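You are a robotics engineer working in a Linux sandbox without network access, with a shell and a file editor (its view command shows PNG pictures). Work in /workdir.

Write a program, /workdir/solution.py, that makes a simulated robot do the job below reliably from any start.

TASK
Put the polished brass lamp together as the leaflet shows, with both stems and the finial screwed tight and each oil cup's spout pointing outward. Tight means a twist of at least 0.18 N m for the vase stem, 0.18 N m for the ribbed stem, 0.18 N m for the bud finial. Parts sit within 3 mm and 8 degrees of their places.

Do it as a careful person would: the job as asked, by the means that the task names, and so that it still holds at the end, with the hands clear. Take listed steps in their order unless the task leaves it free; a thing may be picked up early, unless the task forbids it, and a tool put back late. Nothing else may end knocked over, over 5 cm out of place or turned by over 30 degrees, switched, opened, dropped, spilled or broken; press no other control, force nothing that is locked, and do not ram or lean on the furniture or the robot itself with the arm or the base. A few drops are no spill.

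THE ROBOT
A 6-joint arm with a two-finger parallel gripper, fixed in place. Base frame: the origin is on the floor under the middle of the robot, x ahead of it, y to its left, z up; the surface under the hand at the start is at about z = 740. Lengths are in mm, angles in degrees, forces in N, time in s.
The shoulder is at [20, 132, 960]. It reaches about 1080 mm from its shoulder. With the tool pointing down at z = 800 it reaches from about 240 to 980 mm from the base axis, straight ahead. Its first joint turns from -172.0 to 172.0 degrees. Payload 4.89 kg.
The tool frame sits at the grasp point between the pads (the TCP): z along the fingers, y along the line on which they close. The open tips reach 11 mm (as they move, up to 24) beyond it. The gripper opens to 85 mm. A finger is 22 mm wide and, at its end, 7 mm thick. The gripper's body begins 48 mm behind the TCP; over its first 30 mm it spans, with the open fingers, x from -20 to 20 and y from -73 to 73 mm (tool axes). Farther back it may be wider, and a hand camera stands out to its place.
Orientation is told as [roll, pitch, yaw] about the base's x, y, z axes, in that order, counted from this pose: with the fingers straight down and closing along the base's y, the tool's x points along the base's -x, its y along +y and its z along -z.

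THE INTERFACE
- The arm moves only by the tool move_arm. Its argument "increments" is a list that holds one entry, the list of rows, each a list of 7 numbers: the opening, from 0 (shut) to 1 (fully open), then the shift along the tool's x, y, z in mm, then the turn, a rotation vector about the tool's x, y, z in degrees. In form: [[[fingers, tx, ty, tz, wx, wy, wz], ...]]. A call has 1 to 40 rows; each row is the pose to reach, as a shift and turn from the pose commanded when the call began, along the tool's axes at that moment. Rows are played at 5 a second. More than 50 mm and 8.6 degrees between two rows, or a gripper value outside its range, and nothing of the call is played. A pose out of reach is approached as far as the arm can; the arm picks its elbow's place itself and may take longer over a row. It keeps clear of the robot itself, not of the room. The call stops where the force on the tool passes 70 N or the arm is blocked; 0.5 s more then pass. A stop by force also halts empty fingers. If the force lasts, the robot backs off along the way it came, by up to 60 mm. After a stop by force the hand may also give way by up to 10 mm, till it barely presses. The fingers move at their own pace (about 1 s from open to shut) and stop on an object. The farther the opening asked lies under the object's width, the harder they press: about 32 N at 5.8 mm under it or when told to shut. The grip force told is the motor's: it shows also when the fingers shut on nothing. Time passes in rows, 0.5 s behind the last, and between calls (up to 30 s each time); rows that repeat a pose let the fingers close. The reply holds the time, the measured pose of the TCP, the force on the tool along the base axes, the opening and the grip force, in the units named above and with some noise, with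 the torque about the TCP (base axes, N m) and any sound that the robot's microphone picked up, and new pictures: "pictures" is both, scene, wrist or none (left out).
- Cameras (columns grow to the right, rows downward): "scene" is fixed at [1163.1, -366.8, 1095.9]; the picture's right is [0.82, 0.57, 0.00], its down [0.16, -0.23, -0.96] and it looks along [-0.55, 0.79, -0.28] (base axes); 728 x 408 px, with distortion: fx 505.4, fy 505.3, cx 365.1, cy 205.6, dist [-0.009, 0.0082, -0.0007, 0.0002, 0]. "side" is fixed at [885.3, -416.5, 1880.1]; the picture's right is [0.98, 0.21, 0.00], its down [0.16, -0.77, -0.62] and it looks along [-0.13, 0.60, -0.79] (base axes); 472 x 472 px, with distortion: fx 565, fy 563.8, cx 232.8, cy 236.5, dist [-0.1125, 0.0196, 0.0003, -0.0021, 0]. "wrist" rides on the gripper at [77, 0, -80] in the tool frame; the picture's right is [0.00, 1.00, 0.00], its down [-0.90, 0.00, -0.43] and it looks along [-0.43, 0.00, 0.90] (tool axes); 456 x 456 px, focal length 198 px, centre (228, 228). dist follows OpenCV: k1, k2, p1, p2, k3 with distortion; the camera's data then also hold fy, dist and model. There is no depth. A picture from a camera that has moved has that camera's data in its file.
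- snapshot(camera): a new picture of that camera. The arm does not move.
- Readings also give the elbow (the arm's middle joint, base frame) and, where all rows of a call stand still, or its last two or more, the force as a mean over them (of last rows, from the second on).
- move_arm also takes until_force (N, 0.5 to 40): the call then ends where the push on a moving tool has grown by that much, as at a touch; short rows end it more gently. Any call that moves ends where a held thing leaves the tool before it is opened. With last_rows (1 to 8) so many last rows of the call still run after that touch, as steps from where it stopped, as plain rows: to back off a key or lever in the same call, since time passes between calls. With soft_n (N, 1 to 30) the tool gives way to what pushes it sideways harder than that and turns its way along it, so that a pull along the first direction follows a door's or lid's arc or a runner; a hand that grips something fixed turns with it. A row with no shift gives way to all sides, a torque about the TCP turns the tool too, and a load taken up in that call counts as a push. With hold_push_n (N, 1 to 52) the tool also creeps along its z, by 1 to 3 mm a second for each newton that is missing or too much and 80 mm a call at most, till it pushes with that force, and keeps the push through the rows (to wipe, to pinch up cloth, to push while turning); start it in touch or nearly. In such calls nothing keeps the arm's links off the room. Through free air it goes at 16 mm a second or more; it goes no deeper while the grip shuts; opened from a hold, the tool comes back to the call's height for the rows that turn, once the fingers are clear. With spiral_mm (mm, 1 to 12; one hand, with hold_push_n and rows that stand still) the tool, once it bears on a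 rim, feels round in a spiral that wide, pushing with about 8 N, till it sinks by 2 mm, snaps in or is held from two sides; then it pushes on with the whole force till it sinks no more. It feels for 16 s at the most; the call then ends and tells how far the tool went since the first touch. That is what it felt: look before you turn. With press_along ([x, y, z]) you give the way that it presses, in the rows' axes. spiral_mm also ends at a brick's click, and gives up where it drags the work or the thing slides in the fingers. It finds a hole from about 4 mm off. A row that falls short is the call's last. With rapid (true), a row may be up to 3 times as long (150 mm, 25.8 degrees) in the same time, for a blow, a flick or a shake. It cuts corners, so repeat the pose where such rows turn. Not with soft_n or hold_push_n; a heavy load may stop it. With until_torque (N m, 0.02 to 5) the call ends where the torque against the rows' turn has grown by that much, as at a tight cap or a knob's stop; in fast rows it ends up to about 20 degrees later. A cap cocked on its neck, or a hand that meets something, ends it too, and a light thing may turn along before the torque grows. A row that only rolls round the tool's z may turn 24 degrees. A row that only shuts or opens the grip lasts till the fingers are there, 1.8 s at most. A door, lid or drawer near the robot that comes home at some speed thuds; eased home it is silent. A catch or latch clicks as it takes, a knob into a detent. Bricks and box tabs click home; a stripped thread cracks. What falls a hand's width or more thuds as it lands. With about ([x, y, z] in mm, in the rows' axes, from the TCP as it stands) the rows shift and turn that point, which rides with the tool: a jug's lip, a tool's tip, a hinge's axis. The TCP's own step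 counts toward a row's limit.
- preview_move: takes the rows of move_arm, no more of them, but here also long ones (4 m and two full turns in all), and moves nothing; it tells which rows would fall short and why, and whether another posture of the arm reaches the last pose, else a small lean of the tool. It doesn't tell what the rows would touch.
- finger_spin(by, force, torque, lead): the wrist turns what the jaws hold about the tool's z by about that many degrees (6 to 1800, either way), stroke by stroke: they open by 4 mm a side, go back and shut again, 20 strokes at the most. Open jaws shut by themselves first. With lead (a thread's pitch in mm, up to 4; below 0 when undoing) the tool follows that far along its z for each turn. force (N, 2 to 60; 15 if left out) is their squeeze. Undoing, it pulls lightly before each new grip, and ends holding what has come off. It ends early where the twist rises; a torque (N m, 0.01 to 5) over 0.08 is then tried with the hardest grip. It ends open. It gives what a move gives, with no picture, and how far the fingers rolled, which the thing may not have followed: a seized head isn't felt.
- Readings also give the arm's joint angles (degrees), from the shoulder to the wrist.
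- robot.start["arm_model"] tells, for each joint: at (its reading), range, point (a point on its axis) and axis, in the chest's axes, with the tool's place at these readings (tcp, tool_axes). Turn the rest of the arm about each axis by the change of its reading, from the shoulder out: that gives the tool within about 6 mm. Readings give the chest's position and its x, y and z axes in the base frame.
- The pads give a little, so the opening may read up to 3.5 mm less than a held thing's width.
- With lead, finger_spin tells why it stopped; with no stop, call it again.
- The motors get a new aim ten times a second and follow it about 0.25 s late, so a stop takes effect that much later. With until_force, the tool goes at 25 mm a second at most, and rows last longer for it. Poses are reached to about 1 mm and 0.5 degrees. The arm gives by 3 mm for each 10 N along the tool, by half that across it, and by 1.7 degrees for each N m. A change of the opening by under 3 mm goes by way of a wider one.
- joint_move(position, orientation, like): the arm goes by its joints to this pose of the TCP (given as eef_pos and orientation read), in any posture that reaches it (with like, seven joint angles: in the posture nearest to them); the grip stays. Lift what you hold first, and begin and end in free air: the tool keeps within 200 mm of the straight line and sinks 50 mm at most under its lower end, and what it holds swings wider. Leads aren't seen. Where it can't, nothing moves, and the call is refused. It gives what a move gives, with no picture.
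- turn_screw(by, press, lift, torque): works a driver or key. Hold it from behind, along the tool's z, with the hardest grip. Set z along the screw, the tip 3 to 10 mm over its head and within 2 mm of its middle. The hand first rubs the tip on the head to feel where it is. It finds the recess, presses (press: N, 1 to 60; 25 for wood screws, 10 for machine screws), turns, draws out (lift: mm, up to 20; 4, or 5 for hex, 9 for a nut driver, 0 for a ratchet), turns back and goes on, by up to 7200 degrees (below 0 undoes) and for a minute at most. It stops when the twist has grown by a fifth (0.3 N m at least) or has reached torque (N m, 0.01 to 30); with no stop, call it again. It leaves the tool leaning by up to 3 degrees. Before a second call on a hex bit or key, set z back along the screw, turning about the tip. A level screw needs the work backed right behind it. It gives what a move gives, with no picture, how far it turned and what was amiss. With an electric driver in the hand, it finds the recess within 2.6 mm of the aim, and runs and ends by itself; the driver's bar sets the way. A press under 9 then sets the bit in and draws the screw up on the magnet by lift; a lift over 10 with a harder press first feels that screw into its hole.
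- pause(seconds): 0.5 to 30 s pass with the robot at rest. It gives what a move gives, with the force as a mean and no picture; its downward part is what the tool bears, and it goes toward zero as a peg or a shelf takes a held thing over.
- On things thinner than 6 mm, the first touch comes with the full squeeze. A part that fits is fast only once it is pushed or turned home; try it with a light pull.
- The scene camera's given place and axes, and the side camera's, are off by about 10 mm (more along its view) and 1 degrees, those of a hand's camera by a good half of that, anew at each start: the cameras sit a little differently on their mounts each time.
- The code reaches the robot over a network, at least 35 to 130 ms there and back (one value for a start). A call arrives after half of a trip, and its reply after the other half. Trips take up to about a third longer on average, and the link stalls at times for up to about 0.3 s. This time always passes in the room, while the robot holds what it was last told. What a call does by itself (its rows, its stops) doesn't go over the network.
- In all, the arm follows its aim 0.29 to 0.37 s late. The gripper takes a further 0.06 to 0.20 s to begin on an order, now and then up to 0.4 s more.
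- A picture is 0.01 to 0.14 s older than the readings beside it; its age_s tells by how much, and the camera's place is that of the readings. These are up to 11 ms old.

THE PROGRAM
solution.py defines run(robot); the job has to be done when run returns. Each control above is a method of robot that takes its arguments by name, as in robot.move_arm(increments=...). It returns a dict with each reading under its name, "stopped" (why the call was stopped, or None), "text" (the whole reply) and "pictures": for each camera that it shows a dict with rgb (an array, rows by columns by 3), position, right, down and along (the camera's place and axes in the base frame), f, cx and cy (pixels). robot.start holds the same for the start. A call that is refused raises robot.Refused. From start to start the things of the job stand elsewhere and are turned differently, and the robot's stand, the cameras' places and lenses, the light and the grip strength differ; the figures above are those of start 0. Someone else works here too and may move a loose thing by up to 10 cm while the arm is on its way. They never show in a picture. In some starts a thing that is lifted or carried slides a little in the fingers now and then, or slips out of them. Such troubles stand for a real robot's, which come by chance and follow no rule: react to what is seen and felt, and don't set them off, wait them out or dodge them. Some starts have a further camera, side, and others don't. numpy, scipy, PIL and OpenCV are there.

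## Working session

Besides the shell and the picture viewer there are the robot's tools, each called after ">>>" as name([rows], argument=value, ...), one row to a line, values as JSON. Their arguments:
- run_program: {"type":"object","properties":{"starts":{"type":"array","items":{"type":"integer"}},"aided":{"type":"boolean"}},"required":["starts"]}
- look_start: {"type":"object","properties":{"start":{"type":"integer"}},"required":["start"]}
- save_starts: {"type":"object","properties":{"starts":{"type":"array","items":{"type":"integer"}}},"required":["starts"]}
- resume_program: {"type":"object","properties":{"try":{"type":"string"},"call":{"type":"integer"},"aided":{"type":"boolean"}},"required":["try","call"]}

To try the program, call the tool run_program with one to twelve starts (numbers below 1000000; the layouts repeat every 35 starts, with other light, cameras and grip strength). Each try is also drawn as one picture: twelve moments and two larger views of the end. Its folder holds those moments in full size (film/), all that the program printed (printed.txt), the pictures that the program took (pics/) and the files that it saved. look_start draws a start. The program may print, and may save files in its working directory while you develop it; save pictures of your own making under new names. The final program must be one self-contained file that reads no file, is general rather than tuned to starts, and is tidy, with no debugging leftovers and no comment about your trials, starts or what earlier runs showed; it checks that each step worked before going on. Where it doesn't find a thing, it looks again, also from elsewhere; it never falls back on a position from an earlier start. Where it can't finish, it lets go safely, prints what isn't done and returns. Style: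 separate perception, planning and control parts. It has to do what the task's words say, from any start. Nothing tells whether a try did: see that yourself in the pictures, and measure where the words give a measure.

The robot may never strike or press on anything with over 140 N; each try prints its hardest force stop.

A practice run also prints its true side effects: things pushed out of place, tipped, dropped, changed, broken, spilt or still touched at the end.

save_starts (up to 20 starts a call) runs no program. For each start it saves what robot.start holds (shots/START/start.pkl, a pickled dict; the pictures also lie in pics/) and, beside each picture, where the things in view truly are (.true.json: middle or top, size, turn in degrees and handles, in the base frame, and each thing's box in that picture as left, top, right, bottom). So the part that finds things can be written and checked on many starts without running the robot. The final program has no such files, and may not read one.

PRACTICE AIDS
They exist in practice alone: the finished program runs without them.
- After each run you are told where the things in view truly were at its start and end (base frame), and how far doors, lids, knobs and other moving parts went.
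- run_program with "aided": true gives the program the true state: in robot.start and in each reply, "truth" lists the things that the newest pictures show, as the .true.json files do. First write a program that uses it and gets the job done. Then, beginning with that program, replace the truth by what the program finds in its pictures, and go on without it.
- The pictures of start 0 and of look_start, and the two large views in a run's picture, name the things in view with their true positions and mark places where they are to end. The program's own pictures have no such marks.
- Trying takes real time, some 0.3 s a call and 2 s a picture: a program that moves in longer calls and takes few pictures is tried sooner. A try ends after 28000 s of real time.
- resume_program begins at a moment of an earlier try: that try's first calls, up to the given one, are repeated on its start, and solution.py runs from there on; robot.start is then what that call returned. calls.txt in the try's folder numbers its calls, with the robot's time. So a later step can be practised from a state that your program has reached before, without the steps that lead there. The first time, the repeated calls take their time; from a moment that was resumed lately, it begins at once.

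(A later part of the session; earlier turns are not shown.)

```bash
cd /workdir; cat src/00_head* src/10_perception*
```

```text
"""Puts the brass lamp together as its leaflet shows.

Order of the leaflet: foot, drip plate, large bead, vase stem, five-armed ring, ribbed stem,
five oil cups, lipped bowl, small bead, bud finial.

The file has five parts: shapes, perception, planning, control, and the job itself.
Lengths are in mm, angles in degrees, forces in N and torques in N m.
"""
import re
from dataclasses import dataclass
from functools import cached_property, partial
from typing import NamedTuple

import cv2
import numpy as np
from scipy import ndimage, sparse
from scipy.sparse.csgraph import dijkstra
from scipy.spatial import cKDTree
from scipy.spatial.transform import Rotation

TABLE = 740.0
UP = np.array([0.0, 0.0, 1.0])


class Setback(Exception):
    """A step did not work; the job looks again and repeats it."""


# ======================================================================================
# Shapes
# ======================================================================================

def wrap(angle, period=360.0):
    return (angle + period / 2) % period - period / 2


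def heading(angle):
    angle = np.radians(angle)
    return np.stack([np.cos(angle), np.sin(angle), np.zeros_like(angle)], -1)


def bearing(vector):
    return np.degrees(np.arctan2(vector[..., 1], vector[..., 0]))


def rotation(vector):
    return Rotation.from_rotvec(vector, degrees=True).as_matrix()


def unit(vector):
    return vector / np.linalg.norm(vector, axis=-1, keepdims=True)


def flat_distance(a, b):
    return np.hypot(a[..., 0] - b[..., 0], a[..., 1] - b[..., 1])


def combinations(*choices):
    """Every combination of the choices, as one flat array for each."""
    return [grid.ravel() for grid in np.meshgrid(*choices, indexing="ij")]


class Pose(NamedTuple):
    """A place p and axes R (columns) in the base frame; both may be stacks of many."""
    p: np.ndarray
    R: np.ndarray

    @staticmethod
    def upright(place, yaw=0.0, height=0.0):
        return Pose(np.array([place[0], place[1], TABLE + height]), rotation(UP * yaw))

    @property
    def yaw(self):
        return bearing(self.R[..., 0])

    @property
    def tilt(self):
        return np.degrees(np.arccos(np.clip(self.R[..., 2, 2], -1, 1)))

    def apply(self, points):
        return self.p[..., None, :] + points @ np.swapaxes(self.R, -1, -2)

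    def then(self, other):
        return Pose(self.p + (self.R @ other.p[..., None])[..., 0], self.R @ other.R)

    def inverse(self):
        return Pose(-self.p @ self.R, self.R.T)

    def shifted(self, shift):
        return Pose(self.p + shift, self.R)

    def raised(self, height):
        return self.shifted(UP * height)

    def at(self, index):
        return Pose(self.p[index], self.R[index])


def stacked(poses):
    return Pose(np.array([pose.p for pose in poses]), np.array([pose.R for pose in poses]))


def circle(radius, z, x=0.0):
    count = 96 if radius > 45 else 40 if radius > 5 else 20
    return heading(np.arange(count) * 360.0 / count) * radius + [x, 0.0, z]


def lathe(*profile, x=0.0):
    """The convex pieces of a turned body with this (radius, height) profile."""
    return [np.r_[circle(*low, x), circle(*high, x)] for low, high in zip(profile, profile[1:])]


def rod(bottom, top):
    return lathe((3.35, bottom), (3.35, top - 0.6), (2.8, top))


def spout(rim, height, half_angle, root, tip, tip_radius):
    """A lip drawn out of a bowl's rim along +x; root is (radius, height) of its lowest point."""
    edge = np.r_[heading(np.array([-half_angle, half_angle])) * rim,
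                 heading(np.linspace(-55, 55, 9)) * tip_radius + [tip - tip_radius, 0, 0]]
    return [np.r_[edge + UP * height, edge + UP * (height - 1), [[root[0], 0, root[1]]]]]


def five_times(pieces):
    return [piece @ rotation(UP * 72.0 * k).T for k in range(5) for piece in pieces]


def slab(*sections):
    """A convex piece through level rectangles, each given as (x0, x1, y0, y1, z)."""
    return [np.array([(x, y, z) for x0, x1, y0, y1, z in sections
                      for x in (x0, x1) for y in (y0, y1)], float)]


@dataclass(frozen=True, eq=False)
class Kind:
    """A kind of part. Its frame has the origin in the middle of its underside, z up."""
    name: str
    pieces: list        # convex point sets whose union is the part
    steps: tuple        # (radius, top) of a stack of cylinders that encloses it
    width: float        # its width between the pads
    tip: float          # the height of the fingertips in a grasp
    waist: float        # the height at which the pads bear on it
    seat: float = 0.0   # the height of its underside in the finished lamp
    entry: float = 0.0  # the height of the rod's or peg's top that it is lowered onto
    period: float = 0.0  # the turn after which it looks the same; 0 for a round part
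    rests: tuple = ()   # the tilts in which it may come to lie after a fall
    thread: float = 0.0  # the length by which it is screwed down

    @property
    def radius(self):
        return max(radius for radius, _ in self.steps)

    @property
    def height(self):
        return self.steps[-1][1]

    @cached_property
    def points(self):
        return np.concatenate(self.pieces)

    def cylinders(self, pose):
        """Upright cylinders (x, y, radius, bottom, top) that enclose it, for each of the poses."""
        radii, tops = np.array(self.steps, float).T
        half = np.diff(tops, prepend=0.0) / 2
        x, y, z = np.moveaxis(pose.apply(UP * (tops - half)[:, None]), -1, 0)
        lean = np.radians(pose.tilt)[..., None]
        rise = half * np.abs(np.cos(lean)) + radii * np.sin(lean)
        return np.stack([x, y, np.minimum(radii + half * np.sin(lean), np.hypot(radii, half)),
                         z - rise, z + rise], -1)


PEG_CIRCLE = 66.0
CUP_FOOT = 22.0
PITCH = 1.25

FOOT = Kind("lamp foot",
            lathe((72, 0), (72, 5.3), (65, 8), (63.6, 12), (50, 18), (30, 24), (22, 28), (24, 30),
                  (24, 32)) + rod(32, 79),
            ((72, 12), (62, 20), (44, 26), (24, 32), (4, 79)), width=7, tip=35, waist=45)
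PLATE = Kind("drip plate", lathe((40, 0), (75.2, 9.2)) + lathe((15, 0), (15, 21), (14, 22)),
             ((76, 10), (15, 22)), width=29.5, tip=7, waist=15, seat=32, entry=79)
LARGE_BEAD = Kind("large bead",
                  lathe((11, 0), (18.5, 2.5), (21.7, 5.3), (22.1, 7.5), (21.7, 9.7), (18.5, 12.8),
                        (11, 15)),
                  ((22, 15),), width=43, tip=2, waist=7.5, seat=54, entry=79, rests=(90,))
VASE = Kind("vase stem",
            lathe((11.5, 0), (17.5, 6), (18, 12), (17.3, 17), (9.7, 36), (9.9, 42.3), (15.7, 46),
                  (16, 50)) + rod(50, 82),
            ((18, 50), (4, 82)), width=36, tip=11.2, waist=12, seat=69, entry=79, rests=(93,),
            thread=5.0)
RING = Kind("five-armed ring",
            lathe((13.5, 0), (13.5, 22)) + five_times(
                slab((8, 9, -5.2, 5.2, 0), (8, 9, -5.2, 5.2, 6), (60, 61, -2.6, 2.6, 0),
                     (60, 61, -2.6, 2.6, 6))
                + lathe((11.2, 0), (11.2, 6), x=PEG_CIRCLE)
                + lathe((3.4, 6), (3.4, 15), x=PEG_CIRCLE)),
            ((78, 15), (14, 22)), width=27, tip=8.5, waist=15, seat=119, entry=151, period=72)
RIBBED = Kind("ribbed stem",
              lathe((11, 0), (15, 5), (12, 9), (15, 15), (12, 19), (15, 25), (12, 30), (15, 35),
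                    (12, 40), (15.2, 45)) + rod(45, 90),
              ((15, 45), (4, 90)), width=29, tip=21, waist=33, seat=141, entry=151, rests=(90,),
              thread=5.0)
CUP = Kind("oil cup",
           lathe((10, 0), (11, 3), (8.4, 7), (8.3, 11), (15.3, 14), (19.5, 18), (22, 25), (22.3, 28))
           + spout(22.3, 28, 38.5, (14, 14), 31.3, 7.2),
           ((12, 11), (31, 28)), width=44, tip=14, waist=25, seat=125, entry=134, period=360,
           rests=(61, 180))
BOWL = Kind("lipped bowl",
            lathe((22, 0), (32, 5), (40, 12), (40, 13.3)) + lathe((11, 0), (11, 24))
            + five_times(spout(40, 13.3, 11, (30, 6), 44.8, 2.7)),
            ((45, 14), (11, 24)), width=22, tip=9, waist=17, seat=186, entry=231, period=72)
SMALL_BEAD = Kind("small bead",
                  lathe((8.5, 0), (13.3, 1.8), (15.6, 4.3), (15.9, 6), (15.6, 7.7), (13.3, 10.2),
                        (8.5, 12)),
                  ((16, 12),), width=31, tip=1.8, waist=6, seat=210, entry=231, rests=(90,))
FINIAL = Kind("bud finial",
              lathe((9, 0), (9, 3), (12.8, 9.5), (14.5, 16), (13.5, 21), (8.8, 29), (3.5, 37),
                    (1.2, 43.5)),
              ((15, 28), (9, 44)), width=28, tip=5, waist=16, seat=222, entry=231, rests=(72, 97, 119),
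              thread=7.5)

ORDER = (FOOT, PLATE, LARGE_BEAD, VASE, RING, RIBBED, *[CUP] * 5, BOWL, SMALL_BEAD, FINIAL)


@dataclass(eq=False)
class Part:
    kind: Kind
    pose: Pose

    @staticmethod
    def resting(kind, place, axes):
        """The part on the table with these axes, its waist over place."""
        x, y, _ = place - axes[:, 2] * kind.waist
        return Part(kind, Pose(np.array([x, y, TABLE - (kind.points @ axes[2]).min()]), axes))

    @property
    def tipped(self):
        return self.pose.tilt > 25

    def pieces(self):
        return [self.pose.apply(piece) for piece in self.kind.pieces]

    def middle(self):
        return self.pose.p + self.pose.R[:, 2] * self.kind.waist


def joined(parts):
    """The parts of the lamp as one part, in the frame of the first."""
    base = parts[0].pose
    pieces = [base.inverse().apply(piece) for part in parts for piece in part.pieces()]
    points = np.concatenate(pieces)
    steps = ((np.hypot(*points[:, :2].T).max(), points[:, 2].max()),)
    period = 72 if any(part.kind is RING for part in parts) else 0
    return Part(Kind("lamp", pieces, steps, FOOT.width, FOOT.tip, FOOT.waist, period=period), base)


class Leaflet(NamedTuple):
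    """The leaning board: the middle of its lower edge, with x toward its back."""
    pose: Pose
    HALF_WIDTH, HEIGHT, LEAN = 218.0, 268.0, 30.0

    def corners(self, margin):
        side, back = self.HALF_WIDTH + margin, self.HEIGHT * np.tan(np.radians(self.LEAN))
        return self.pose.apply(np.array([(x, y, z) for y in (-side, side) for x, z in (
            (-margin / 2, 0), (back + 60, 0), (back, self.HEIGHT + margin))]))

    def distance(self, points):
        back, side, up = np.moveaxis((points - self.pose.p) @ self.pose.R, -1, 0)
        lean = np.radians(self.LEAN)
        return np.maximum.reduce([up * np.sin(lean) - back * np.cos(lean),
                                  np.abs(side) - self.HALF_WIDTH, up - self.HEIGHT])


OPEN = 85.0


def tip_reach(opening):
    """How far the fingertips stand out beyond the TCP; they swing on links 57 mm long."""
    return np.sqrt(57.15 ** 2 - (opening / 2 - 4.93) ** 2) - 32.45


def hand_pieces(opening):
    """The convex pieces of the gripper that its camera sees, in the tool frame."""
    gap, tip = opening / 2, tip_reach(opening)
    knuckle = (-14, 14, gap - 1, gap + 26, tip - 38)
    finger = (slab((-11.5, 11.5, gap, gap + 9, tip), knuckle)
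              + slab(knuckle, (-20, 20, 5, 76, -48)))
    return (finger + [piece * [1, -1, 1] for piece in finger]
            + slab((-20, 20, -76, 76, -48), (-20, 30, -76, 76, -78)))


# ======================================================================================
# Perception
# ======================================================================================

def disc(radius):
    return cv2.getStructuringElement(cv2.MORPH_ELLIPSE, (2 * radius + 1, 2 * radius + 1))


def grown(mask, radius):
    return cv2.dilate(mask.astype(np.uint8), disc(radius)) > 0


def sample(image, pixels):
    pixels = pixels.astype(np.float32)
    return cv2.remap(image, pixels[..., 0], pixels[..., 1], cv2.INTER_LINEAR,
                     borderMode=cv2.BORDER_REPLICATE)


class View:
    """A picture of the hand camera. mount corrects the camera's stated place and axes."""

    def __init__(self, picture, hand, opening, mount):
        self.hand, self.opening = hand, opening
        left, _, right = np.linalg.svd(np.array([picture[k] for k in ("right", "down", "along")]).T)
        self.stated = Pose(np.array(picture["position"], float), left @ right)
        self.focal = picture["f"]
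        self.centre = np.array([picture["cx"], picture["cy"]]) - 0.5
        self.image = picture["rgb"].astype(np.float32)
        self.size = np.array(self.image.shape[1::-1])
        red, green, blue = np.moveaxis(cv2.GaussianBlur(self.image, (0, 0), 0.6), -1, 0)
        self.yellow = (red + green - 2 * blue) / (red + green + 2 * blue + 16)
        self.brass = np.maximum(np.clip((self.yellow - 0.12) / 0.3, 0, 1),
                                np.clip((red - 190) / 40, 0, 1))
        self.cloth = ((green - red) / (green + red + 20) > 0.06) & (self.yellow < 0.12)
        self.set_mount(mount)

    def set_mount(self, mount):
        self.camera = self.stated.then(Pose(mount[:3], rotation(mount[3:])))
        hand = self.silhouette([self.hand.apply(piece) for piece in hand_pieces(self.opening)])
        self.blind = grown(hand, 3 if mount.any() else 16)

    def depth(self, points):
        return (points - self.camera.p) @ self.camera.R[:, 2]

    def project(self, points):
        local = (points - self.camera.p) @ self.camera.R
        return local[..., :2] / np.maximum(local[..., 2:], 5.0) * self.focal + self.centre

    def on_level(self, pixels, z):
        """Where the rays through these pixels meet the level z (far away if they don't)."""
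        rays = np.concatenate([(pixels - self.centre) / self.focal,
                               np.ones_like(pixels[..., :1])], -1) @ self.camera.R.T
        return self.camera.p + rays * (z - self.camera.p[2]) / np.minimum(rays[..., 2:], -1e-2)

    def lookup(self, mask, pixels, border=0):
        """The mask's values at these pixels, False outside the picture."""
        inside = ((pixels > border) & (pixels < self.size - 1 - border)).all(-1)
        index = np.where(inside[..., None], np.round(pixels), 0).astype(int)
        return inside & mask[index[..., 1], index[..., 0]]

    def scale(self, point):
        """Millimetres per pixel at that point."""
        return max(self.depth(point), 5.0) / self.focal

    def slant(self, point):
        """The angle from the vertical under which that point is seen."""
        return np.degrees(np.arccos(unit(self.camera.p - point)[2]))

    def silhouette(self, pieces, zoom=1):
        mask = np.zeros(self.size[::-1] * zoom, np.uint8)
        for piece in pieces:
            hull = cv2.convexHull(np.clip(self.project(piece), -4e3, 4e3).astype(np.float32))
            cv2.fillConvexPoly(mask, np.round(hull * zoom * 16).astype(np.int32), 1, shift=4)
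        return mask > 0

    def cover(self, parts, margin):
        """The pixels that these parts take up."""
        return grown(self.silhouette([piece for part in parts if self.depth(part.pose.p) > 20
                                      for piece in part.pieces()]), margin)

    def outline(self, pieces):
        """Points on the rim of the pieces' silhouette, with their outward normals in the picture."""
        points, normals = [], []
        for piece in pieces:
            pixels = self.project(piece)
            start = cv2.convexHull(pixels.astype(np.float32), returnPoints=False)[:, 0]
            end = np.roll(start, -1)
            side = pixels[end] - pixels[start]
            length = np.hypot(*side.T) + 1e-9
            run = np.r_[0, np.cumsum(length)]
            marks = np.arange(0.75, min(run[-1], 3000), 1.5)
            k = np.searchsorted(run, marks) - 1
            share = ((marks - run[k]) / length[k])[:, None]
            points.append(piece[start[k]] * (1 - share) + piece[end[k]] * share)
            normals.append(np.c_[side[k, 1], -side[k, 0]] / length[k, None])
        points, normals = np.concatenate(points), np.concatenate(normals)
        beyond = np.round((self.project(points) + 0.55 * normals) * 3).astype(int)
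        inside = ((beyond >= 0) & (beyond < self.size * 3)).all(1)
        inside[inside] = ~self.silhouette(pieces, 3)[beyond[inside, 1], beyond[inside, 0]]
        return points[inside], normals[inside]

    def edge_offsets(self, pixels, normals, reach):
        """How far along each normal brass ends, in pixels, and whether such an edge was found."""
        steps = np.arange(-reach - 3, reach + 3.01, 0.25)
        probes = pixels[:, None] + normals[:, None] * steps[:, None]
        rows = np.arange(len(pixels))[:, None]
        total = np.cumsum(sample(self.brass, probes), 1)
        drop = (2 * total[:, 12:-12] - total[:, :-24] - total[:, 24:]) / 12
        coarse = np.argmax(drop - 0.1 * np.abs(steps[12:-12]) / reach, 1)[:, None]
        colours = sample(self.image, probes)
        slope = np.pad(np.linalg.norm(colours[:, 4:] - colours[:, :-4], axis=2), ((0, 0), (2, 2)))
        near = np.arange(-7, 6)
        peak = np.argmax(slope[rows, coarse + 12 + near] * np.exp(-((near + 1) / 6.8) ** 2), 1)
        around = coarse + 12 + near[peak][:, None] + np.arange(-4, 5)
        weight = slope[rows, around]
        weight = np.maximum(weight - 0.5 * weight.max(1, keepdims=True), 0) + 1e-9
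        return (weight * steps[around]).sum(1) / weight.sum(1), drop[rows, coarse][:, 0] > 0.45


def edge_terms(view, pieces, hidden, pivot, reach):
    """Offsets between the model's outline and the picture's edges, and their gradients.

    The gradients are for a shift (mm) and a turn (degrees) of the model about the pivot,
    and for the same of the camera on its mount. Also gives the count of points tried.
    """
    points, normals = view.outline(pieces)
    pixels = view.project(points)
    clear = view.lookup(~hidden, pixels, 4) & view.lookup(~hidden, pixels + 3 * normals)
    if not clear.any():
        return np.zeros(0), np.zeros((0, 12)), 0
    points, normals, pixels = points[clear], normals[clear], pixels[clear]
    offsets, found = view.edge_offsets(pixels, normals, reach)
    local = (points - view.camera.p) @ view.camera.R
    slope = np.c_[normals, -(normals * local[:, :2]).sum(1) / local[:, 2]] * view.focal / local[:, 2:]
    shift = slope @ view.camera.R.T
    gradient = np.c_[shift, np.radians(np.cross(points - pivot, shift)),
                     -slope, -np.radians(np.cross(local, slope))]
    return offsets[found], gradient[found], len(points)


class Fit(NamedTuple):
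    pose: Pose
    support: float   # the share of the visible outline that lies on an edge
    count: int       # the points of the outline that were visible
    mount: np.ndarray


def freedom_of(part):
    """As columns, the expected spread of the shifts and turns that are open to the part."""
    if not part.tipped:
        return np.diag([30, 30, 0, 0, 0, 40 if part.kind.period else 0])
    axis = part.pose.R[:, 2]
    turns = np.array([40 * UP, (40 if part.kind.period else 0) * axis, 6 * heading(bearing(axis) + 90)])
    return np.block([[np.diag([30, 30, 0]), np.zeros((3, 3))], [np.zeros((3, 3)), turns.T]])


def fit_outline(part, views, others=(), reaches=(10, 5, 3, 2, 2), mount=None):
    """Moves the part's model until its outline lies on the edges in the views.

    With a mount given, that is fitted too.
    """
    freedom = freedom_of(part)
    basis = np.zeros((12, freedom.shape[1] + 6))
    basis[:6, :-6] = freedom
    if mount is not None:
        basis[6:, -6:] = np.diag([6, 6, 6, 0.7, 0.7, 0.7])
    hidden = [view.blind | view.cover(others, 2) for view in views]
    pose, moved = part.pose, np.zeros(basis.shape[1])
    for reach in (*reaches, None):
        model = Part(part.kind, pose)
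        terms = [edge_terms(view, model.pieces(), mask, model.middle(), reach or 2)
                 for view, mask in zip(views, hidden)]
        if reach is None:
            count = sum(term[2] for term in terms)
            close = sum(np.sum(np.abs(term[0]) < max(1.4, 1.2 / view.scale(model.middle())))
                        for term, view in zip(terms, views))
            return Fit(pose, close / max(count, 1), count, mount)
        offsets = np.concatenate([term[0] for term in terms])
        gradient = np.concatenate([term[1] for term in terms]) @ basis
        weighted = gradient / (1 + (offsets[:, None] / max(0.5, reach / 2.5)) ** 2)
        step = np.linalg.solve(weighted.T @ gradient + np.eye(len(moved)),
                               weighted.T @ offsets - moved)
        moved += step
        change = basis @ step
        turn = rotation(change[3:6])
        pose = Pose(model.middle() + change[:3] + turn @ (pose.p - model.middle()), turn @ pose.R)
        if part.tipped:
            pose = Part.resting(part.kind, Part(part.kind, pose).middle(), pose.R).pose
        if mount is not None:
            mount = mount + change[6:]
            for view in views:
                view.set_mount(mount)


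class TableMap:
    """Where the green table top is, and where the leaflet stands on it."""
    CELL, SPAN = 5.0, 1400.0

    def __init__(self):
        axis = np.arange(-self.SPAN, self.SPAN + 1, self.CELL)
        self.cells = np.stack([*np.meshgrid(axis, axis), np.full((len(axis),) * 2, TABLE)], -1)
        self.cloth = np.zeros(self.cells.shape[:2], bool)
        self.inset = np.zeros(self.cells.shape[:2], np.float32)
        self.leaflet = None

    def add(self, view):
        near = (view.depth(self.cells) > 50) & (flat_distance(self.cells, view.camera.p) < 900)
        cloth = cv2.morphologyEx((view.cloth & ~view.blind).astype(np.uint8), cv2.MORPH_OPEN, disc(2))
        self.cloth |= near & view.lookup(cloth > 0, view.project(self.cells))

    def top(self):
        """The largest stretch of cloth."""
        labels, _ = ndimage.label(self.cloth)
        return self.cloth & (labels == np.argmax(np.bincount(labels[self.cloth], minlength=2)))

    def finish(self):
        top = self.top()
        if top.sum() * self.CELL ** 2 < 1e5:
            raise Setback("the table was not seen")
        area = np.zeros(top.shape, np.uint8)
        cv2.fillConvexPoly(area, cv2.convexHull(cv2.findNonZero(top.astype(np.uint8))), 1)
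        self.inset = cv2.distanceTransform(area, cv2.DIST_L2, 5) * self.CELL
        self.leaflet = self.find_leaflet(top.astype(np.float32))

    def find_leaflet(self, top):
        """The leaflet's lower edge is a straight notch of its width in the cloth."""
        half, middle = int(Leaflet.HALF_WIDTH / self.CELL), (len(top) - 1) / 2
        notch = np.zeros((2 * half + 21, 17), np.float32)
        notch[10:-10, 4:8] = 1 / notch[10:-10, 4:8].size
        notch[10:-10, 9:] = -2 / notch[10:-10, 9:].size
        notch[:8, 9:14] = notch[-8:, 9:14] = 0.5 / 40
        best, outward = (0.0, None), bearing(self.cells[top > 0].mean(0))
        for yaw in outward + np.arange(-70, 70.1, 1.5):
            turned = cv2.warpAffine(top, cv2.getRotationMatrix2D((middle, middle), yaw, 1), top.shape)
            _, score, _, (column, row) = cv2.minMaxLoc(cv2.filter2D(turned, -1, notch))
            if score > best[0]:
                best = score, Pose.upright(rotation(UP * yaw) @ self.cells[row, column], yaw)
        if best[0] < 1.25:
            raise Setback("the leaflet was not found")
        return Leaflet(best[1])

    def edge_distance(self, points):
        """How far inside the table's edge these points are."""
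        index = np.clip(np.round((points[..., :2] + self.SPAN) / self.CELL), 0, len(self.inset) - 1)
        return self.inset[index[..., 1].astype(int), index[..., 0].astype(int)]

    def backdrop(self, view):
        """The pixels whose rays end on the open table."""
        pixels = np.stack(np.meshgrid(*map(np.arange, view.size)), -1).astype(float)
        ground = view.on_level(pixels, TABLE)
        return ((self.edge_distance(ground) > 10) & (flat_distance(ground, view.camera.p) < 700)
                & ~view.silhouette([self.leaflet.corners(10)]))


class Blob(NamedTuple):
    view: View
    mask: np.ndarray
    usable: np.ndarray  # the pixels in which a new part could show
    place: np.ndarray
    whole: bool


def centroid(mask):
    moments = cv2.moments(mask.view(np.uint8), True)
    return np.array([moments["m10"], moments["m01"]]) / max(moments["m00"], 1)


def halves(mask):
    """The mask cut in two across its longest extent, in case it shows two parts that touch."""
    pixels = np.argwhere(mask)
    offsets = pixels - pixels.mean(0)
    first = np.zeros_like(mask)
    first[tuple(pixels[offsets @ np.linalg.eigh(offsets.T @ offsets)[1][:, 1] > 0].T)] = True
    return first, mask & ~first


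def find_blobs(view, table, known, margin=5, split=False):
    """Patches of brass on the table that the known parts do not explain."""
    usable = table.backdrop(view) & ~view.blind & ~view.cover(known, margin)
    edge = ~ndimage.binary_erosion(usable, iterations=2)
    labels, _ = ndimage.label((view.brass > 0.5) & usable, np.ones((3, 3)))
    blobs = []
    for label in np.flatnonzero(np.bincount(labels.ravel())[1:] >= 25) + 1:
        patch = ndimage.binary_fill_holes(labels == label)
        for mask in (patch, *(halves(patch) if split else ())):
            place = view.on_level(centroid(mask), TABLE + 14)
            if mask.sum() * view.scale(place) ** 2 > 200 and np.percentile(view.yellow[mask], 90) > 0.36:
                blobs.append(Blob(view, mask, usable & (mask | ~patch), place,
                                  (mask & edge).sum() < 0.03 * mask.sum()))
    return blobs


def overlap(first, second):
    return np.count_nonzero(first & second) / max(np.count_nonzero(first | second), 1)


def centred_on(part, blob):
    """The part slid over the table until what shows of it has the blob's centroid."""
    for _ in range(1 if blob.whole else 3):
        shape = blob.view.silhouette(part.pieces()) & (blob.whole | blob.usable)
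        if shape.any():
            ends = blob.view.on_level(np.array([centroid(blob.mask), centroid(shape)]), part.middle()[2])
            part = Part(part.kind, part.pose.shifted(ends[0] - ends[1]))
    return part


def attitudes(kind, tilt):
    """A spread of the axes that a part can have when it rests with this tilt."""
    directions = np.arange(0.0, 360.0, 20.0) if tilt % 180 else [0.0]
    rolls = np.linspace(0, kind.period, 6 if tilt % 180 else 12, endpoint=False) if kind.period else [0.0]
    return [rotation(UP * direction) @ rotation([0, tilt, 0]) @ rotation(UP * roll)
            for direction in directions for roll in rolls]


def match_blob(kind, blob, tilt=0):
    """The pose in which a part of this kind and tilt best fills the blob, or None if it can't."""
    def shape(part):
        return blob.view.silhouette(part.pieces()) & blob.usable

    choices = attitudes(kind, tilt)
    part = centred_on(Part.resting(kind, blob.place, choices[0]), blob)
    if not 0.5 < shape(part).sum() / blob.mask.sum() < 2.0:
        return None
    parts = [centred_on(Part.resting(kind, part.middle(), axes), blob) for axes in choices]
    fillings = [overlap(shape(part), blob.mask) for part in parts]
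    return parts[np.argmax(fillings)] if max(fillings) > (0.6 if tilt else 0.45) else None


def agreement(part, views, others=()):
    """How well the part's silhouette matches the brass around it, over all views that show it."""
    scores, weights = [], []
    for view in views:
        if view.depth(part.middle()) < 40 or not view.lookup(~view.blind, view.project(part.middle()), 5):
            continue
        scale = view.scale(part.middle())
        shape = view.silhouette(part.pieces())
        window = grown(shape, int(np.clip(8 / scale, 3, 14))) & ~view.blind & ~view.cover(others, 1)
        if (shape & window).sum() > 0.4 * shape.sum():
            scores.append(overlap(shape & window, (view.brass > 0.5) & window))
            weights.append(1 / scale)
    return np.average(scores, weights=weights) if scores else 0.0


def guess_parts(view, table, wanted, known, fallen=True, split=False):
    """For each near blob in the view, the parts of the wanted kinds that it might be."""
    guesses = [match_blob(kind, blob, tilt) for blob in find_blobs(view, table, known, split=split)
               if view.scale(blob.place) < 1.8 for kind in dict.fromkeys(wanted)
               for tilt in (0, *(kind.rests if fallen else ()))]
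    return [Part(part.kind, fit_outline(part, [view], known, reaches=(4, 2, 2)).pose)
            for part in guesses if part is not None]


def choose_parts(guesses, views, wanted, known):
    """The guesses that agree best with the views, no more of a kind than are wanted."""
    parts, wanted = [], list(wanted)
    scores = [agreement(part, views, known) - 0.03 * part.tipped for part in guesses]
    for k in np.argsort(scores)[::-1]:
        part = guesses[k]
        apart = all(flat_distance(part.middle(), other.middle()) > 0.6 * (part.kind.radius + other.kind.radius)
                    for other in parts)
        if scores[k] > 0.6 and apart and part.kind in wanted:
            wanted.remove(part.kind)
            parts.append(part)
    return parts


def fit_mount(place, views):
    """The correction of the camera's mount, from views of the foot or the drip plate at place."""
    fits = []
    for kind in (FOOT, PLATE):
        for view in views:
            view.set_mount(np.zeros(6))
        fits.append(fit_outline(Part(kind, Pose.upright(place)), views, mount=np.zeros(6),
                                reaches=(24, 16, 10, 6, 3, 2, 2, 2)))
    best = max(fits, key=lambda fit: fit.support)
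    if best.support < 0.7:
        raise Setback("the hand camera could not be calibrated")
    return best
```

```bash
cd /workdir; cat src/20_planning*
```

```text
# ======================================================================================
# Planning
# ======================================================================================

SHOULDER = np.array([60.0, 0.0, 960.0])
UPPER_ARM, FOREARM, SIDE_STEP, WRIST, TOOL = 425.0, 392.0, 134.0, 100.0, 242.0
ROLL_LIMIT = 168.0
LEAST_BEND = 14.0       # of the elbow, to keep off the stretched arm
LAMP_REACH = 832.0      # the farthest that the lamp may stand from the first joint
JAW_ROOM = 13.0         # how much wider than a part the fingers open
HOVER = 14.0            # the gap kept over what is approached


# ---- the arm ----

def arm_axes(place, axis):
    """The wrist point from the shoulder, the arm plane's normal, and the fifth joint's axis."""
    wrist = place - TOOL * axis - SHOULDER
    span = np.maximum(np.linalg.norm(wrist[..., :2], axis=-1), SIDE_STEP)
    normal = heading(bearing(wrist) - np.degrees(np.arcsin(SIDE_STEP / span)) + 90)
    return wrist, normal, unit(np.cross(axis, normal))


def tool_pose(place, axis, roll):
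    """The pose with the fingers along axis and the last joint at roll."""
    inward = -arm_axes(place, axis)[2]
    roll = np.radians(roll)[..., None]
    x = inward * np.cos(roll) + np.cross(axis, inward) * np.sin(roll)
    return Pose(place, np.stack([x, np.cross(axis, x), np.broadcast_to(axis, x.shape)], -1))


def overhead(angle, span, roll):
    """The hand high over the table, at this bearing and distance from the shoulder."""
    return tool_pose(SHOULDER + heading(angle) * span + UP * 150, -UP, np.array(roll))


def roll_of(pose):
    x, axis = pose.R[..., 0], pose.R[..., 2]
    inward = -arm_axes(pose.p, axis)[2]
    return np.degrees(np.arctan2((x * np.cross(axis, inward)).sum(-1), (x * inward).sum(-1)))


class Posture(NamedTuple):
    balls: np.ndarray   # centres of balls that enclose the arm's links
    bend: np.ndarray    # of the elbow
    ahead: np.ndarray   # how far the elbow is ahead of the shoulder


def posture(pose):
    wrist, normal, outward = arm_axes(pose.p, pose.R[..., 2])
    knee = wrist - WRIST * outward
    end = knee - SIDE_STEP * normal
    span = np.linalg.norm(end, axis=-1, keepdims=True)
    cosine = (span ** 2 - UPPER_ARM ** 2 - FOREARM ** 2) / (2 * UPPER_ARM * FOREARM)
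    along = np.minimum((span ** 2 + UPPER_ARM ** 2 - FOREARM ** 2) / (2 * span), UPPER_ARM)
    elbow = (end * along + np.cross(end, normal) * np.sqrt(UPPER_ARM ** 2 - along ** 2)) / span
    balls = [wrist, (wrist + knee) / 2, knee, (knee + end) / 2]
    balls += [end + (elbow - end) * share for share in np.linspace(0, 1, 8)]
    return Posture(np.stack(balls, -2) + SHOULDER, np.degrees(np.arccos(np.clip(cosine[..., 0], -1, 1))),
                   (elbow * np.cross(normal, UP)).sum(-1))


def reachable(pose, slack=0.0):
    """Whether the arm gets there without stretching, folding up, or leaning back on its stand."""
    _, bend, ahead = posture(pose)
    return ((bend > LEAST_BEND - slack) & (bend < 150 + slack) & (ahead > -40 - 5 * slack)
            & (np.abs(roll_of(pose)) < ROLL_LIMIT + slack))


def hand_balls(opening):
    """Balls (x, y, z, radius) in the tool frame: those of the fingertips, and the others."""
    gap, tip = opening / 2, tip_reach(opening)
    pads = [(x, side * (gap + 4), tip - back, 4.5)
            for side in (-1, 1) for x in (-7.5, 0, 7.5) for back in (4, 12, 20)]
    body = [(x, side * (gap + out), tip - back, radius) for side in (-1, 1) for x in (-5, 5)
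            for out, back, radius in ((7, 30, 9), (14, 46, 14))]
    body += [(0, y, -68, 23) for y in (-54, -27, 0, 27, 54)]
    body += [(0, y, -100, 36) for y in (-28, 28)] + [(0, 0, z, 45) for z in (-140, -190)]
    body += [(84, 0, -94, 25), (50, 0, -115, 22)]
    return np.array(pads, float), np.array(body, float)


def tip_height(pose, opening):
    """The height of the fingers' lowest corner over the table."""
    return (pose.p[..., 2] + pose.R[..., 2, 2] * tip_reach(opening) - 11 * np.abs(pose.R[..., 2, 0])
            - TABLE)


# ---- obstacles and routes ----

class Room:
    """The obstacles for one move: parts as upright cylinders, the leaflet and the table.

    unknown is the height up to which the table may bear parts that have not been found yet.
    """

    def __init__(self, parts, leaflet, unknown=0.0):
        floor = [(0, 0, 1e4, -1e4, TABLE + unknown if unknown else 0)]
        self.cylinders = np.concatenate([floor, *(part.kind.cylinders(part.pose) for part in parts)])
        self.leaflet = leaflet

    def gaps(self, middle, radius, bottom, top):
        """How far beside, and how far over or under, each obstacle these cylinders are."""
        beside = flat_distance(middle[..., None, :], self.cylinders) - self.cylinders[:, 2]
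        return beside - radius[..., None], np.maximum(bottom[..., None] - self.cylinders[:, 4],
                                                      self.cylinders[:, 3] - top[..., None])

    def distance(self, points):
        beside, above = self.gaps(points, np.zeros(1), points[..., 2], points[..., 2])
        gap = (np.hypot(np.maximum(beside, 0), np.maximum(above, 0))
               + np.minimum(np.maximum(beside, above), 0)).min(-1)
        return gap if self.leaflet is None else np.minimum(gap, self.leaflet.distance(points))

    def clearance(self, pose, opening, load=None):
        """The least gap between the room and the robot with its load, for each pose."""
        pads, body = hand_balls(opening)
        links = posture(pose).balls
        centres = np.concatenate([pose.apply(body[:, :3]), links], -2)
        radii = np.r_[body[:, 3], np.full(links.shape[-2], 54.0)]
        gap = np.minimum((np.minimum(self.distance(centres), centres[..., 2] - TABLE + 6) - radii).min(-1),
                         (self.distance(pose.apply(pads[:, :3])) - pads[:, 3]).min(-1))
        if load is not None:
            x, y, radius, bottom, top = np.moveaxis(load.kind.cylinders(pose.then(load.pose)), -1, 0)
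            middle = np.stack([x, y, top], -1)
            gap = np.minimum.reduce([gap, np.maximum(*self.gaps(middle, radius, bottom, top)).min((-2, -1)),
                                     (self.leaflet.distance(middle) - 0.87 * radius).min(-1),
                                     bottom.min(-1) - TABLE + 4])
        return gap

    def overhang(self, pose, load):
        """Whether the load is over one of the parts, or nearly so."""
        middle = pose.then(load.pose).p
        beside = flat_distance(middle[..., None, :], self.cylinders[1:]) - self.cylinders[1:, 2]
        return (beside < load.kind.radius + 25).any(-1)


def blended(start, goal, places, shares):
    """Poses at these places, with the lean and the last joint's roll part of the way to goal's."""
    first, last = roll_of(start), roll_of(goal)
    return tool_pose(places, unit(start.R[:, 2] + (goal.R[:, 2] - start.R[:, 2]) * shares[:, None]),
                     first + (last - first) * shares)


def between(start, goal, step, turn_step):
    """Poses on the straight way to goal; the last joint turns the way that stays in its range."""
    first, last = roll_of(start), roll_of(goal)
    turn = Rotation.from_matrix(goal.R @ start.R.T).as_rotvec(degrees=True)
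    lean = np.degrees(np.linalg.norm(goal.R[:, 2] - start.R[:, 2]))
    swing = abs(wrap(bearing(goal.p - SHOULDER) - bearing(start.p - SHOULDER)))
    count = int(max(np.linalg.norm(goal.p - start.p) / step, np.linalg.norm(turn) / turn_step,
                    np.hypot(abs(last - first) + 1.2 * swing, lean) / turn_step)) + 1
    share = np.arange(1, count + 1)[:, None] / count
    direct = Pose(start.p + (goal.p - start.p) * share, rotation(turn * share) @ start.R)
    rolls = np.r_[first, roll_of(direct)]
    if np.abs(np.diff(rolls)).max() < 30 and np.abs(rolls).max() < ROLL_LIMIT + 4:
        return direct
    return blended(start, goal, direct.p, share[:, 0])


class Route:
    """The search for a free way from start to goal, on a lattice of poses round them.

    A load is carried low, and round other things rather than over them.
    """
    SPACING = 40.0

    def __init__(self, room, start, goal, opening, load=None):
        self.room, self.start, self.goal, self.opening, self.load = room, start, goal, opening, load
        self.ends = room.clearance(stacked([start, goal]), opening, load)
        self.lowest, self.highest = sorted([start.p[2], goal.p[2]])

    def free(self, poses, margin, slack):
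        """Whether the poses keep the margin; near the two ends, their own gaps will do."""
        needed = np.minimum(self.ends[0] + 0.15 * flat_distance(poses.p, self.start.p),
                            self.ends[1] + 0.15 * flat_distance(poses.p, self.goal.p)) - 1.0
        free = reachable(poses, slack)
        free[free] = (self.room.clearance(poses.at(free), self.opening, self.load)
                      >= np.minimum(needed, margin)[free])
        return free

    def toll(self, poses):
        """The cost of each millimetre of the way at these poses."""
        if self.load is None:
            return np.ones(len(poses.p))
        return 1 + (poses.p[:, 2] - self.lowest) / 50 + 2.0 * self.room.overhang(poses, self.load)

    def passable(self, start, goal, margin, budget=np.inf):
        leg = between(start, goal, 8.0, 4.0)
        return (self.toll(leg).mean() * np.linalg.norm(goal.p - start.p) <= budget
                and self.free(leg, margin, 7.0).all())

    def lattice(self):
        """The lattice's poses and indices, and the numbers of start and goal among them."""
        span = (self.goal.p - self.start.p) * [1, 1, 0] + 1e-6
        count = int(np.linalg.norm(span) / self.SPACING) + 1
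        along = unit(span) * self.SPACING
        levels = np.r_[self.lowest + np.array([20, 45, 80, 125, 180, 250]),
                       self.highest + np.array([35, 80, 150])]
        ends = np.array([self.start.p[2], self.goal.p[2] + 1e-6])
        levels = np.sort(np.r_[ends, levels[np.abs(levels[:, None] - ends).min(1) > 10]])
        i, j, k = combinations(np.arange(-5, count + 6), np.arange(-6, 7), np.arange(len(levels)))
        share = np.clip(i / count, 0, 1)
        places = (self.start.p + span * share[:, None] + along * (i - share * count)[:, None]
                  + np.cross(UP, along) * j[:, None])
        places[:, 2] = levels[k]
        first, last = (np.argmax((i == step) & (j == 0) & (levels[k] == level))
                       for step, level in zip((0, count), ends))
        return blended(self.start, self.goal, places, share), np.c_[i, j, k], first, last

    def search(self, margin):
        """Waypoints that keep this margin, or None."""
        poses, indices, first, last = self.lattice()
        free = self.free(poses, margin, 4.0)
        free[[first, last]] = True
        a, b = cKDTree(indices).query_pairs(1.8, output_type="ndarray").T
        a, b = a[free[a] & free[b]], b[free[a] & free[b]]
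        toll = self.toll(poses)
        costs = (np.linalg.norm(poses.p[a] - poses.p[b], axis=1) + 1) * (toll[a] + toll[b]) / 2
        for _ in range(150):
            graph = sparse.csr_matrix((costs, (a, b)), shape=(len(free),) * 2)
            to_goal, following = dijkstra(graph, directed=False, indices=last, return_predecessors=True)
            if to_goal[first] > 1e8:
                return None
            path = [first]
            while path[-1] != last:
                path.append(following[path[-1]])
            blocked = [step for step in zip(path, path[1:])
                       if not self.passable(*map(poses.at, step), margin)]
            if not blocked:
                return self.straightened([poses.at(node) for node in path], to_goal[path], margin)
            for step in blocked:
                costs[(a == min(step)) & (b == max(step))] = 1e9
        return None

    def straightened(self, path, to_goal, margin):
        way, here = [], 0
        while here < len(path) - 1:
            here = next((there for there in range(len(path) - 1, here + 1, -1) if self.passable(
                path[here], path[there], margin, 1.05 * (to_goal[here] - to_goal[there]))), here + 1)
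            way.append(path[here])
        return way

    def waypoints(self):
        if self.load is None and self.passable(self.start, self.goal, 14.0):
            return [self.goal]
        way = self.search(12.0) or self.search(5.0)
        if way is None:
            raise Setback("no free way for the hand")
        return way


def plan_withdrawal(room, hand, opening, load):
    """The nearest pose, up or back along the fingers, at which the hand is clear; or None."""
    best = None
    for direction in (UP, -hand.R[:, 2]):
        poses = Pose(hand.p + direction * np.arange(0.0, 201.0, 4.0)[:, None], np.tile(hand.R, (51, 1, 1)))
        poses = poses.at(slice(max(np.cumprod(reachable(poses, 7.0)).sum(), 1)))
        gaps = room.clearance(poses, opening, load)
        tips = room.distance(poses.p + hand.R[:, 2] * tip_reach(opening))
        end = np.argmax(np.minimum(np.minimum(gaps, tips), 12))
        score = min(gaps[:end + 1].min() - min(gaps[0], 5) + 4, 0) + 0.1 * min(gaps[end], tips[end], 12)
        if best is None or score > best[0] + 0.01:
            best = score, poses.at(end) if end else None
    return best[1]


def plan_view(room, hand, lens, target, radius, distance, slant=0.0, roll=None, side=None):
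    """A pose from which the hand camera sees the disc about target, unhidden by the fingers.

    lens is a view taken with the hand open. distance and slant (from the vertical) are wishes,
    as are the last joint's roll and the bearing, seen from the target, of the camera's side.
    """
    outward = bearing(target - SHOULDER)
    mounted = lens.hand.inverse().then(lens.camera)
    wanted_roll = roll_of(hand) if roll is None else roll
    wanted_side = outward + 180 if side is None else side
    stretch, lean, around, tilt, rolls = combinations(
        (1, 1.25, 1.55, 1.9), slant + np.array([0, 10, 22, 36]), wanted_side + np.arange(0, 360, 45),
        (0, 22, 45), np.r_[np.clip(wanted_roll, -160, 160), np.arange(-160, 161, 40)])
    cost = (45 * (stretch - 1) + 1.2 * (lean - slant) + 0.25 * tilt
            + (0.04 if roll is None else 0.4) * np.abs(rolls - wanted_roll)
            + (0.01 if side is None else 0.3) * np.abs(wrap(around - wanted_side)))
    eye = target + (distance * stretch)[:, None] * (
        heading(around) * np.sin(np.radians(lean))[:, None] + UP * np.cos(np.radians(lean))[:, None])
    axis = heading(outward) * np.sin(np.radians(tilt))[:, None] - UP * np.cos(np.radians(tilt))[:, None]
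    poses = tool_pose(eye, axis, rolls)
    poses = tool_pose(eye - poses.R @ mounted.p, axis, rolls)
    cameras = poses.then(mounted)
    rim = target + heading(np.arange(0, 360, 30)) * (radius + 6)
    local = (rim - cameras.p[:, None]) @ cameras.R
    pixels = local[..., :2] / np.maximum(local[..., 2:], 1) * lens.focal + lens.centre
    usable = lens.lookup(~lens.blind, pixels, 8).all(1) & reachable(poses) & (tip_height(poses, OPEN) > 25)
    order = np.flatnonzero(usable)[np.argsort(cost[usable], kind="stable")]
    for batch in np.array_split(order, len(order) // 100 + 1):
        for opening in (OPEN, 30.0):
            batch = batch[room.clearance(poses.at(batch), opening) > 12] if len(batch) else batch
        if len(batch):
            return poses.at(batch[0])
    raise Setback("no free pose to look from")


# ---- grasps ----

class Grasp(NamedTuple):
    pose: Pose
    approach: np.ndarray    # from the grasp to where the fingers are clear of the part
    width: float
    setting: np.ndarray     # the hand's axes, but for a turn about the vertical, to set the part down
    gap: float = 0.0


def leaning(tilt, direction):
    """The hand's axes with the tool's x toward direction and the fingers leaning that way by tilt."""
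    level, tilt = heading(direction), np.radians(tilt)[..., None]
    axis, x = level * np.sin(tilt) - UP * np.cos(tilt), level * np.cos(tilt) + UP * np.sin(tilt)
    return np.stack([x, np.cross(axis, x), axis], -1)


def grasp_pose(part, tilt, direction):
    """The hand on an upright part, with its waist in the middle of the pads' width.

    The pads' lowest corner is at the kind's tip height.
    """
    kind, axes = part.kind, leaning(tilt, direction)
    sine, cosine = np.sin(np.radians(tilt)), np.cos(np.radians(tilt))
    tip = min(kind.tip, kind.waist - 9) if tilt and kind.waist > 10 else kind.tip
    rise = kind.waist - tip
    behind = -rise * sine / cosine
    ahead = min(rise * cosine / max(sine, 1e-6), 22 / cosine + behind)
    corner = part.pose.p + UP * tip - heading(direction) * (behind + ahead) / 2
    return Pose(corner + 11 * axes[..., 0] - axes[..., 2] * tip_reach(kind.width), axes)


def from_above(part):
    """The shift of the hand from a grasp to over the part."""
    top = part.pose.apply(part.kind.points)[:, 2].max()
    return UP * (top - part.middle()[2] + part.kind.waist - part.kind.tip + HOVER)


def plain_grasp(part, direction):
    pose = grasp_pose(part, 0, direction)
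    return Grasp(pose, from_above(part), part.kind.width, pose.R)


def rate_grasps(room, poses, approach, width):
    """The gap that each grasp keeps on its way in; negative where it can't be made."""
    gap = np.minimum.reduce([room.clearance(poses.shifted(approach * share), width + JAW_ROOM)
                             for share in (0, 0.33, 0.67, 1)])
    return np.where(reachable(poses) & reachable(poses.shifted(approach).raised(25), 3), gap, -1.0)


def best_grasp(room, part, poses, widths, settings, costs, sideways=True):
    """The best of these grasps, coming from above or else along the fingers; or None."""
    widths = np.broadcast_to(widths, costs.shape)
    approaches = [np.broadcast_to(from_above(part), poses.p.shape),
                  -poses.R[..., 2] * (part.kind.radius + 2 * HOVER + 10)][:1 + sideways]
    gaps = np.array([rate_grasps(room, poses, approach, widths.max()) for approach in approaches])
    scores = np.minimum(gaps, 14) - costs + 0.1 * np.minimum(posture(poses).bend, 30)
    scores[1:] -= 3
    way, k = np.unravel_index(np.argmax(np.where(gaps > 3.5, scores, -1e3)), gaps.shape)
    if gaps[way, k] <= 3.5:
        return None
    return Grasp(poses.at(k), approaches[way][k], widths[k], settings[k], gaps[way, k])


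def plan_upright_grasp(room, part, hand):
    """A grasp from straight above, as needed to put the part on the lamp; or None."""
    if part.tipped:
        return None
    if part.kind is CUP:
        turns = np.arange(-24.0, 24.1, 4.0)
        poses = grasp_pose(part, 0, part.pose.yaw + turns)
        costs = 0.3 * np.abs(turns)
    else:
        poses = grasp_pose(part, 0, np.arange(0.0, 360.0, 10.0))
        costs = 0.01 * np.abs(roll_of(poses) - roll_of(hand)) + 0.02 * np.abs(roll_of(poses))
    return best_grasp(room, part, poses, part.kind.width, poses.R, costs, sideways=False)


def plan_leaning_grasp(room, part):
    """A grasp good enough to set an upright part down elsewhere; or None."""
    directions = np.arange(0.0, 360.0, 4.0)
    tilts = [tilt for tilt in (0, 20, 28, 34, 39, 44, 49, 54, 62, 70)
             if part.kind.height < 50 or not 0 < tilt < 34]
    poses = Pose(*map(np.concatenate, zip(*(grasp_pose(part, tilt, directions) for tilt in tilts))))
    tilts, directions = combinations(tilts, directions)
    costs = 0.12 * tilts
    if part.kind is CUP:
        costs += 0.5 * np.maximum(np.abs(wrap(directions - part.pose.yaw, 180)) - 35, 0)
    return best_grasp(room, part, poses, part.kind.width, poses.R, costs)


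def pinching(point, axes, depth, aside, width):
    """The hand with the point that deep between its pads, and that far off their middle."""
    reach = depth - tip_reach(np.minimum(width, OPEN))
    return Pose(point + axes[..., 0] * aside[..., None] + axes[..., 2] * reach[..., None], axes)


def awkwardness(tilt):
    return 0.15 * np.maximum(np.abs(tilt - 18) - 35, 0)


def plan_righting_grasp(room, part, must_right=False):
    """A grasp across a part that lies on its side; or None.

    The hand then swings about the line on which the fingers close, until the part is upright.
    Where there is no room for that, the part is only taken elsewhere.
    """
    kind = part.kind
    side, skew, tilt, depth, aside = combinations((0, 180), (0, -25, 25, -50, 50), np.arange(-40, 76, 5),
                                                  (5, 9), (-4, 0, 4))
    direction = bearing(part.pose.R[:, 2]) + side + skew
    axes = leaning(tilt, direction)
    across = (part.pose.apply(kind.points[::3]) - part.middle()) @ axes[..., 1].T
    widths = np.where((kind is CUP) | (skew != 0), np.ptp(across, axis=0), kind.width)
    centre = (across.max(0) + across.min(0)) / 2 * (skew == 0)
    poses = pinching(part.middle() + axes[..., 1] * centre[:, None], axes, depth, aside, widths)
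    swung = tilt + np.where(side, -part.pose.tilt, part.pose.tilt)
    final = np.clip(swung, -33, 68)
    standing = pinching(UP * (TABLE + kind.waist), leaning(final, direction), depth, aside, widths)
    fall = np.maximum(1.5 - tip_height(standing, widths), 0)
    rights = (skew == 0) & (np.abs(final - swung) < 13) & (fall < (7 if kind.height < 20 else 1))
    costs = (np.where(rights, fall + awkwardness(final) + np.abs(final - swung), 40 + 0.3 * np.abs(skew))
             + awkwardness(tilt) + 0.4 * np.abs(aside) + 0.5 * (9 - depth))
    usable = ((tip_height(poses, widths) > 1.5) & (widths < OPEN - JAW_ROOM) & reachable(poses)
              & (rights | (not must_right)))
    settings = leaning(np.where(rights, final, tilt), direction)
    for group in (usable & (skew == 0), usable & (skew != 0)):
        grasp = group.any() and best_grasp(room, part, poses.at(group), widths[group], settings[group],
                                           costs[group])
        if grasp:
            return grasp
    return None


def plan_turning_grasp(room, part, must_right=False):
    """A grasp on the foot of a cup that lies on its rim, to swing it onto its side; or None."""
    turn, tilt = combinations(np.arange(0.0, 360.0, 10.0), np.arange(-25, 56, 5))
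    direction = part.pose.yaw + turn
    poses = pinching(part.pose.p - UP * 2, leaning(tilt, direction), np.array(6.5), np.array(0.0), CUP_FOOT)
    poses = poses.raised(np.maximum(CUP.height - 13 - tip_height(poses, CUP_FOOT), 0)[:, None])
    final = np.where(tilt < 17, np.minimum(tilt + 95, 66), np.maximum(tilt - 95, -33))
    turns = np.abs(final - tilt) >= 80
    costs = np.where(turns, 0.03 * np.abs(wrap(turn + 180 * (tilt > 17))), 40) + 0.1 * np.abs(tilt)
    group = turns | (not must_right)
    settings = leaning(np.where(turns, final, tilt), direction)
    return best_grasp(room, part, poses.at(group), CUP_FOOT, settings[group], costs[group])


def plan_any_grasp(room, part, must_right=False):
    if not part.tipped:
        return plan_leaning_grasp(room, part)
    return (plan_turning_grasp if part.pose.tilt > 150 else plan_righting_grasp)(room, part, must_right)


# ---- places ----

def lamp_before(kind, site):
    """Stand-ins for the lamp as it will be when a part of this kind is fetched."""
    stage = ORDER.index(kind) + (4 if kind is CUP else 0)
    parts = [Part(other, Pose.upright(site, 0, other.seat)) for other in ORDER[:stage] if other is not CUP]
    if CUP in ORDER[:stage]:
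        parts += [Part(CUP, Pose.upright(site + heading(angle) * PEG_CIRCLE, 0, CUP.seat))
                  for angle in np.arange(0.0, 360.0, 30.0)]
    return parts


def lamp_site(foot):
    """Where the lamp is built: where its foot stands, or nearer if its top would be out of reach."""
    offset = (foot.pose.p - SHOULDER) * [1, 1, 0]
    span = np.linalg.norm(offset)
    return foot.pose.p - offset * (span - LAMP_REACH + 3) / span if span > LAMP_REACH + 3 else foot.pose.p


def is_handy(part, others, site, leaflet, hand):
    """Whether the part can be taken from straight above when its turn comes."""
    later = [other for other in others if ORDER.index(other.kind) >= ORDER.index(part.kind)]
    room = Room(later + lamp_before(part.kind, site), leaflet)
    return (flat_distance(part.pose.p, site) > FOOT.radius + part.kind.radius + 12
            and plan_upright_grasp(room, part, hand) is not None)


def plan_parking(table, load, grasp, hand, loose, lamp):
    """The pose of the hand that sets its load down at the nearest free and handy spot."""
    kind, held, site = load.kind, hand.then(load.pose), lamp_site(lamp[0])
    room, size = Room(loose + lamp, table.leaflet), max(kind.radius, 0.6 * kind.height)
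    spots = table.cells[::5, ::5].reshape(-1, 3)
    span = flat_distance(spots, SHOULDER)
    spots = spots[(span > 400) & (span < 850) & (table.edge_distance(spots) > size + 70)
                  & (table.leaflet.distance(spots) > size + 60) & (flat_distance(spots, site) > size + 170)]
    gaps = np.minimum.reduce([room.distance(spots + UP * 8) - size,
                              *(flat_distance(spots, part.middle()) - 120 for part in loose if part.tipped)])
    spots = spots[np.argsort(flat_distance(spots, held.p) + 4 * np.maximum(55 - gaps, 0) + 1e4 * (gaps < 25))]
    for spot in spots[:300]:
        swing = bearing(spot - SHOULDER) - bearing(held.p - SHOULDER)
        turns = swing + np.array([0, -20, 20, -50, 50, -90, 90, -135, 135, 180])
        parts = [Part.resting(kind, spot, rotation(UP * turn) @ grasp.setting @ load.pose.R) for turn in turns]
        poses = stacked([part.pose.then(load.pose.inverse()) for part in parts])
        poses = poses.raised(max(1.5 - tip_height(poses.at(0), grasp.width), 0))
        for k in np.flatnonzero(rate_grasps(room, poses, from_above(parts[0]), grasp.width) > 8):
            if (plan_any_grasp(room, parts[k], must_right=True) if parts[k].tipped
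                    else is_handy(parts[k], loose, site, table.leaflet, poses.at(k))):
                return poses.at(k)
    raise Setback(f"no free spot for the {kind.name}")


def plan_seating(room, load, hand, targets):
    """Of the target poses for the load, the one that suits the arm best, and the hand's pose there."""
    poses = stacked([target.then(load.pose.inverse()) for target in targets])
    over = poses.raised(load.kind.entry - load.kind.seat + HOVER)
    gap = np.where(reachable(poses) & reachable(over, 3), room.clearance(over, load.kind.width + JAW_ROOM), -1)
    best = np.argmax(np.minimum(gap, 8) - 0.005 * np.abs(roll_of(poses) - roll_of(hand)) - 1e3 * (gap < 0))
    if gap[best] < 0:
        raise Setback(f"the place of the {load.kind.name} is out of reach")
    return targets[best], poses.at(best)
```

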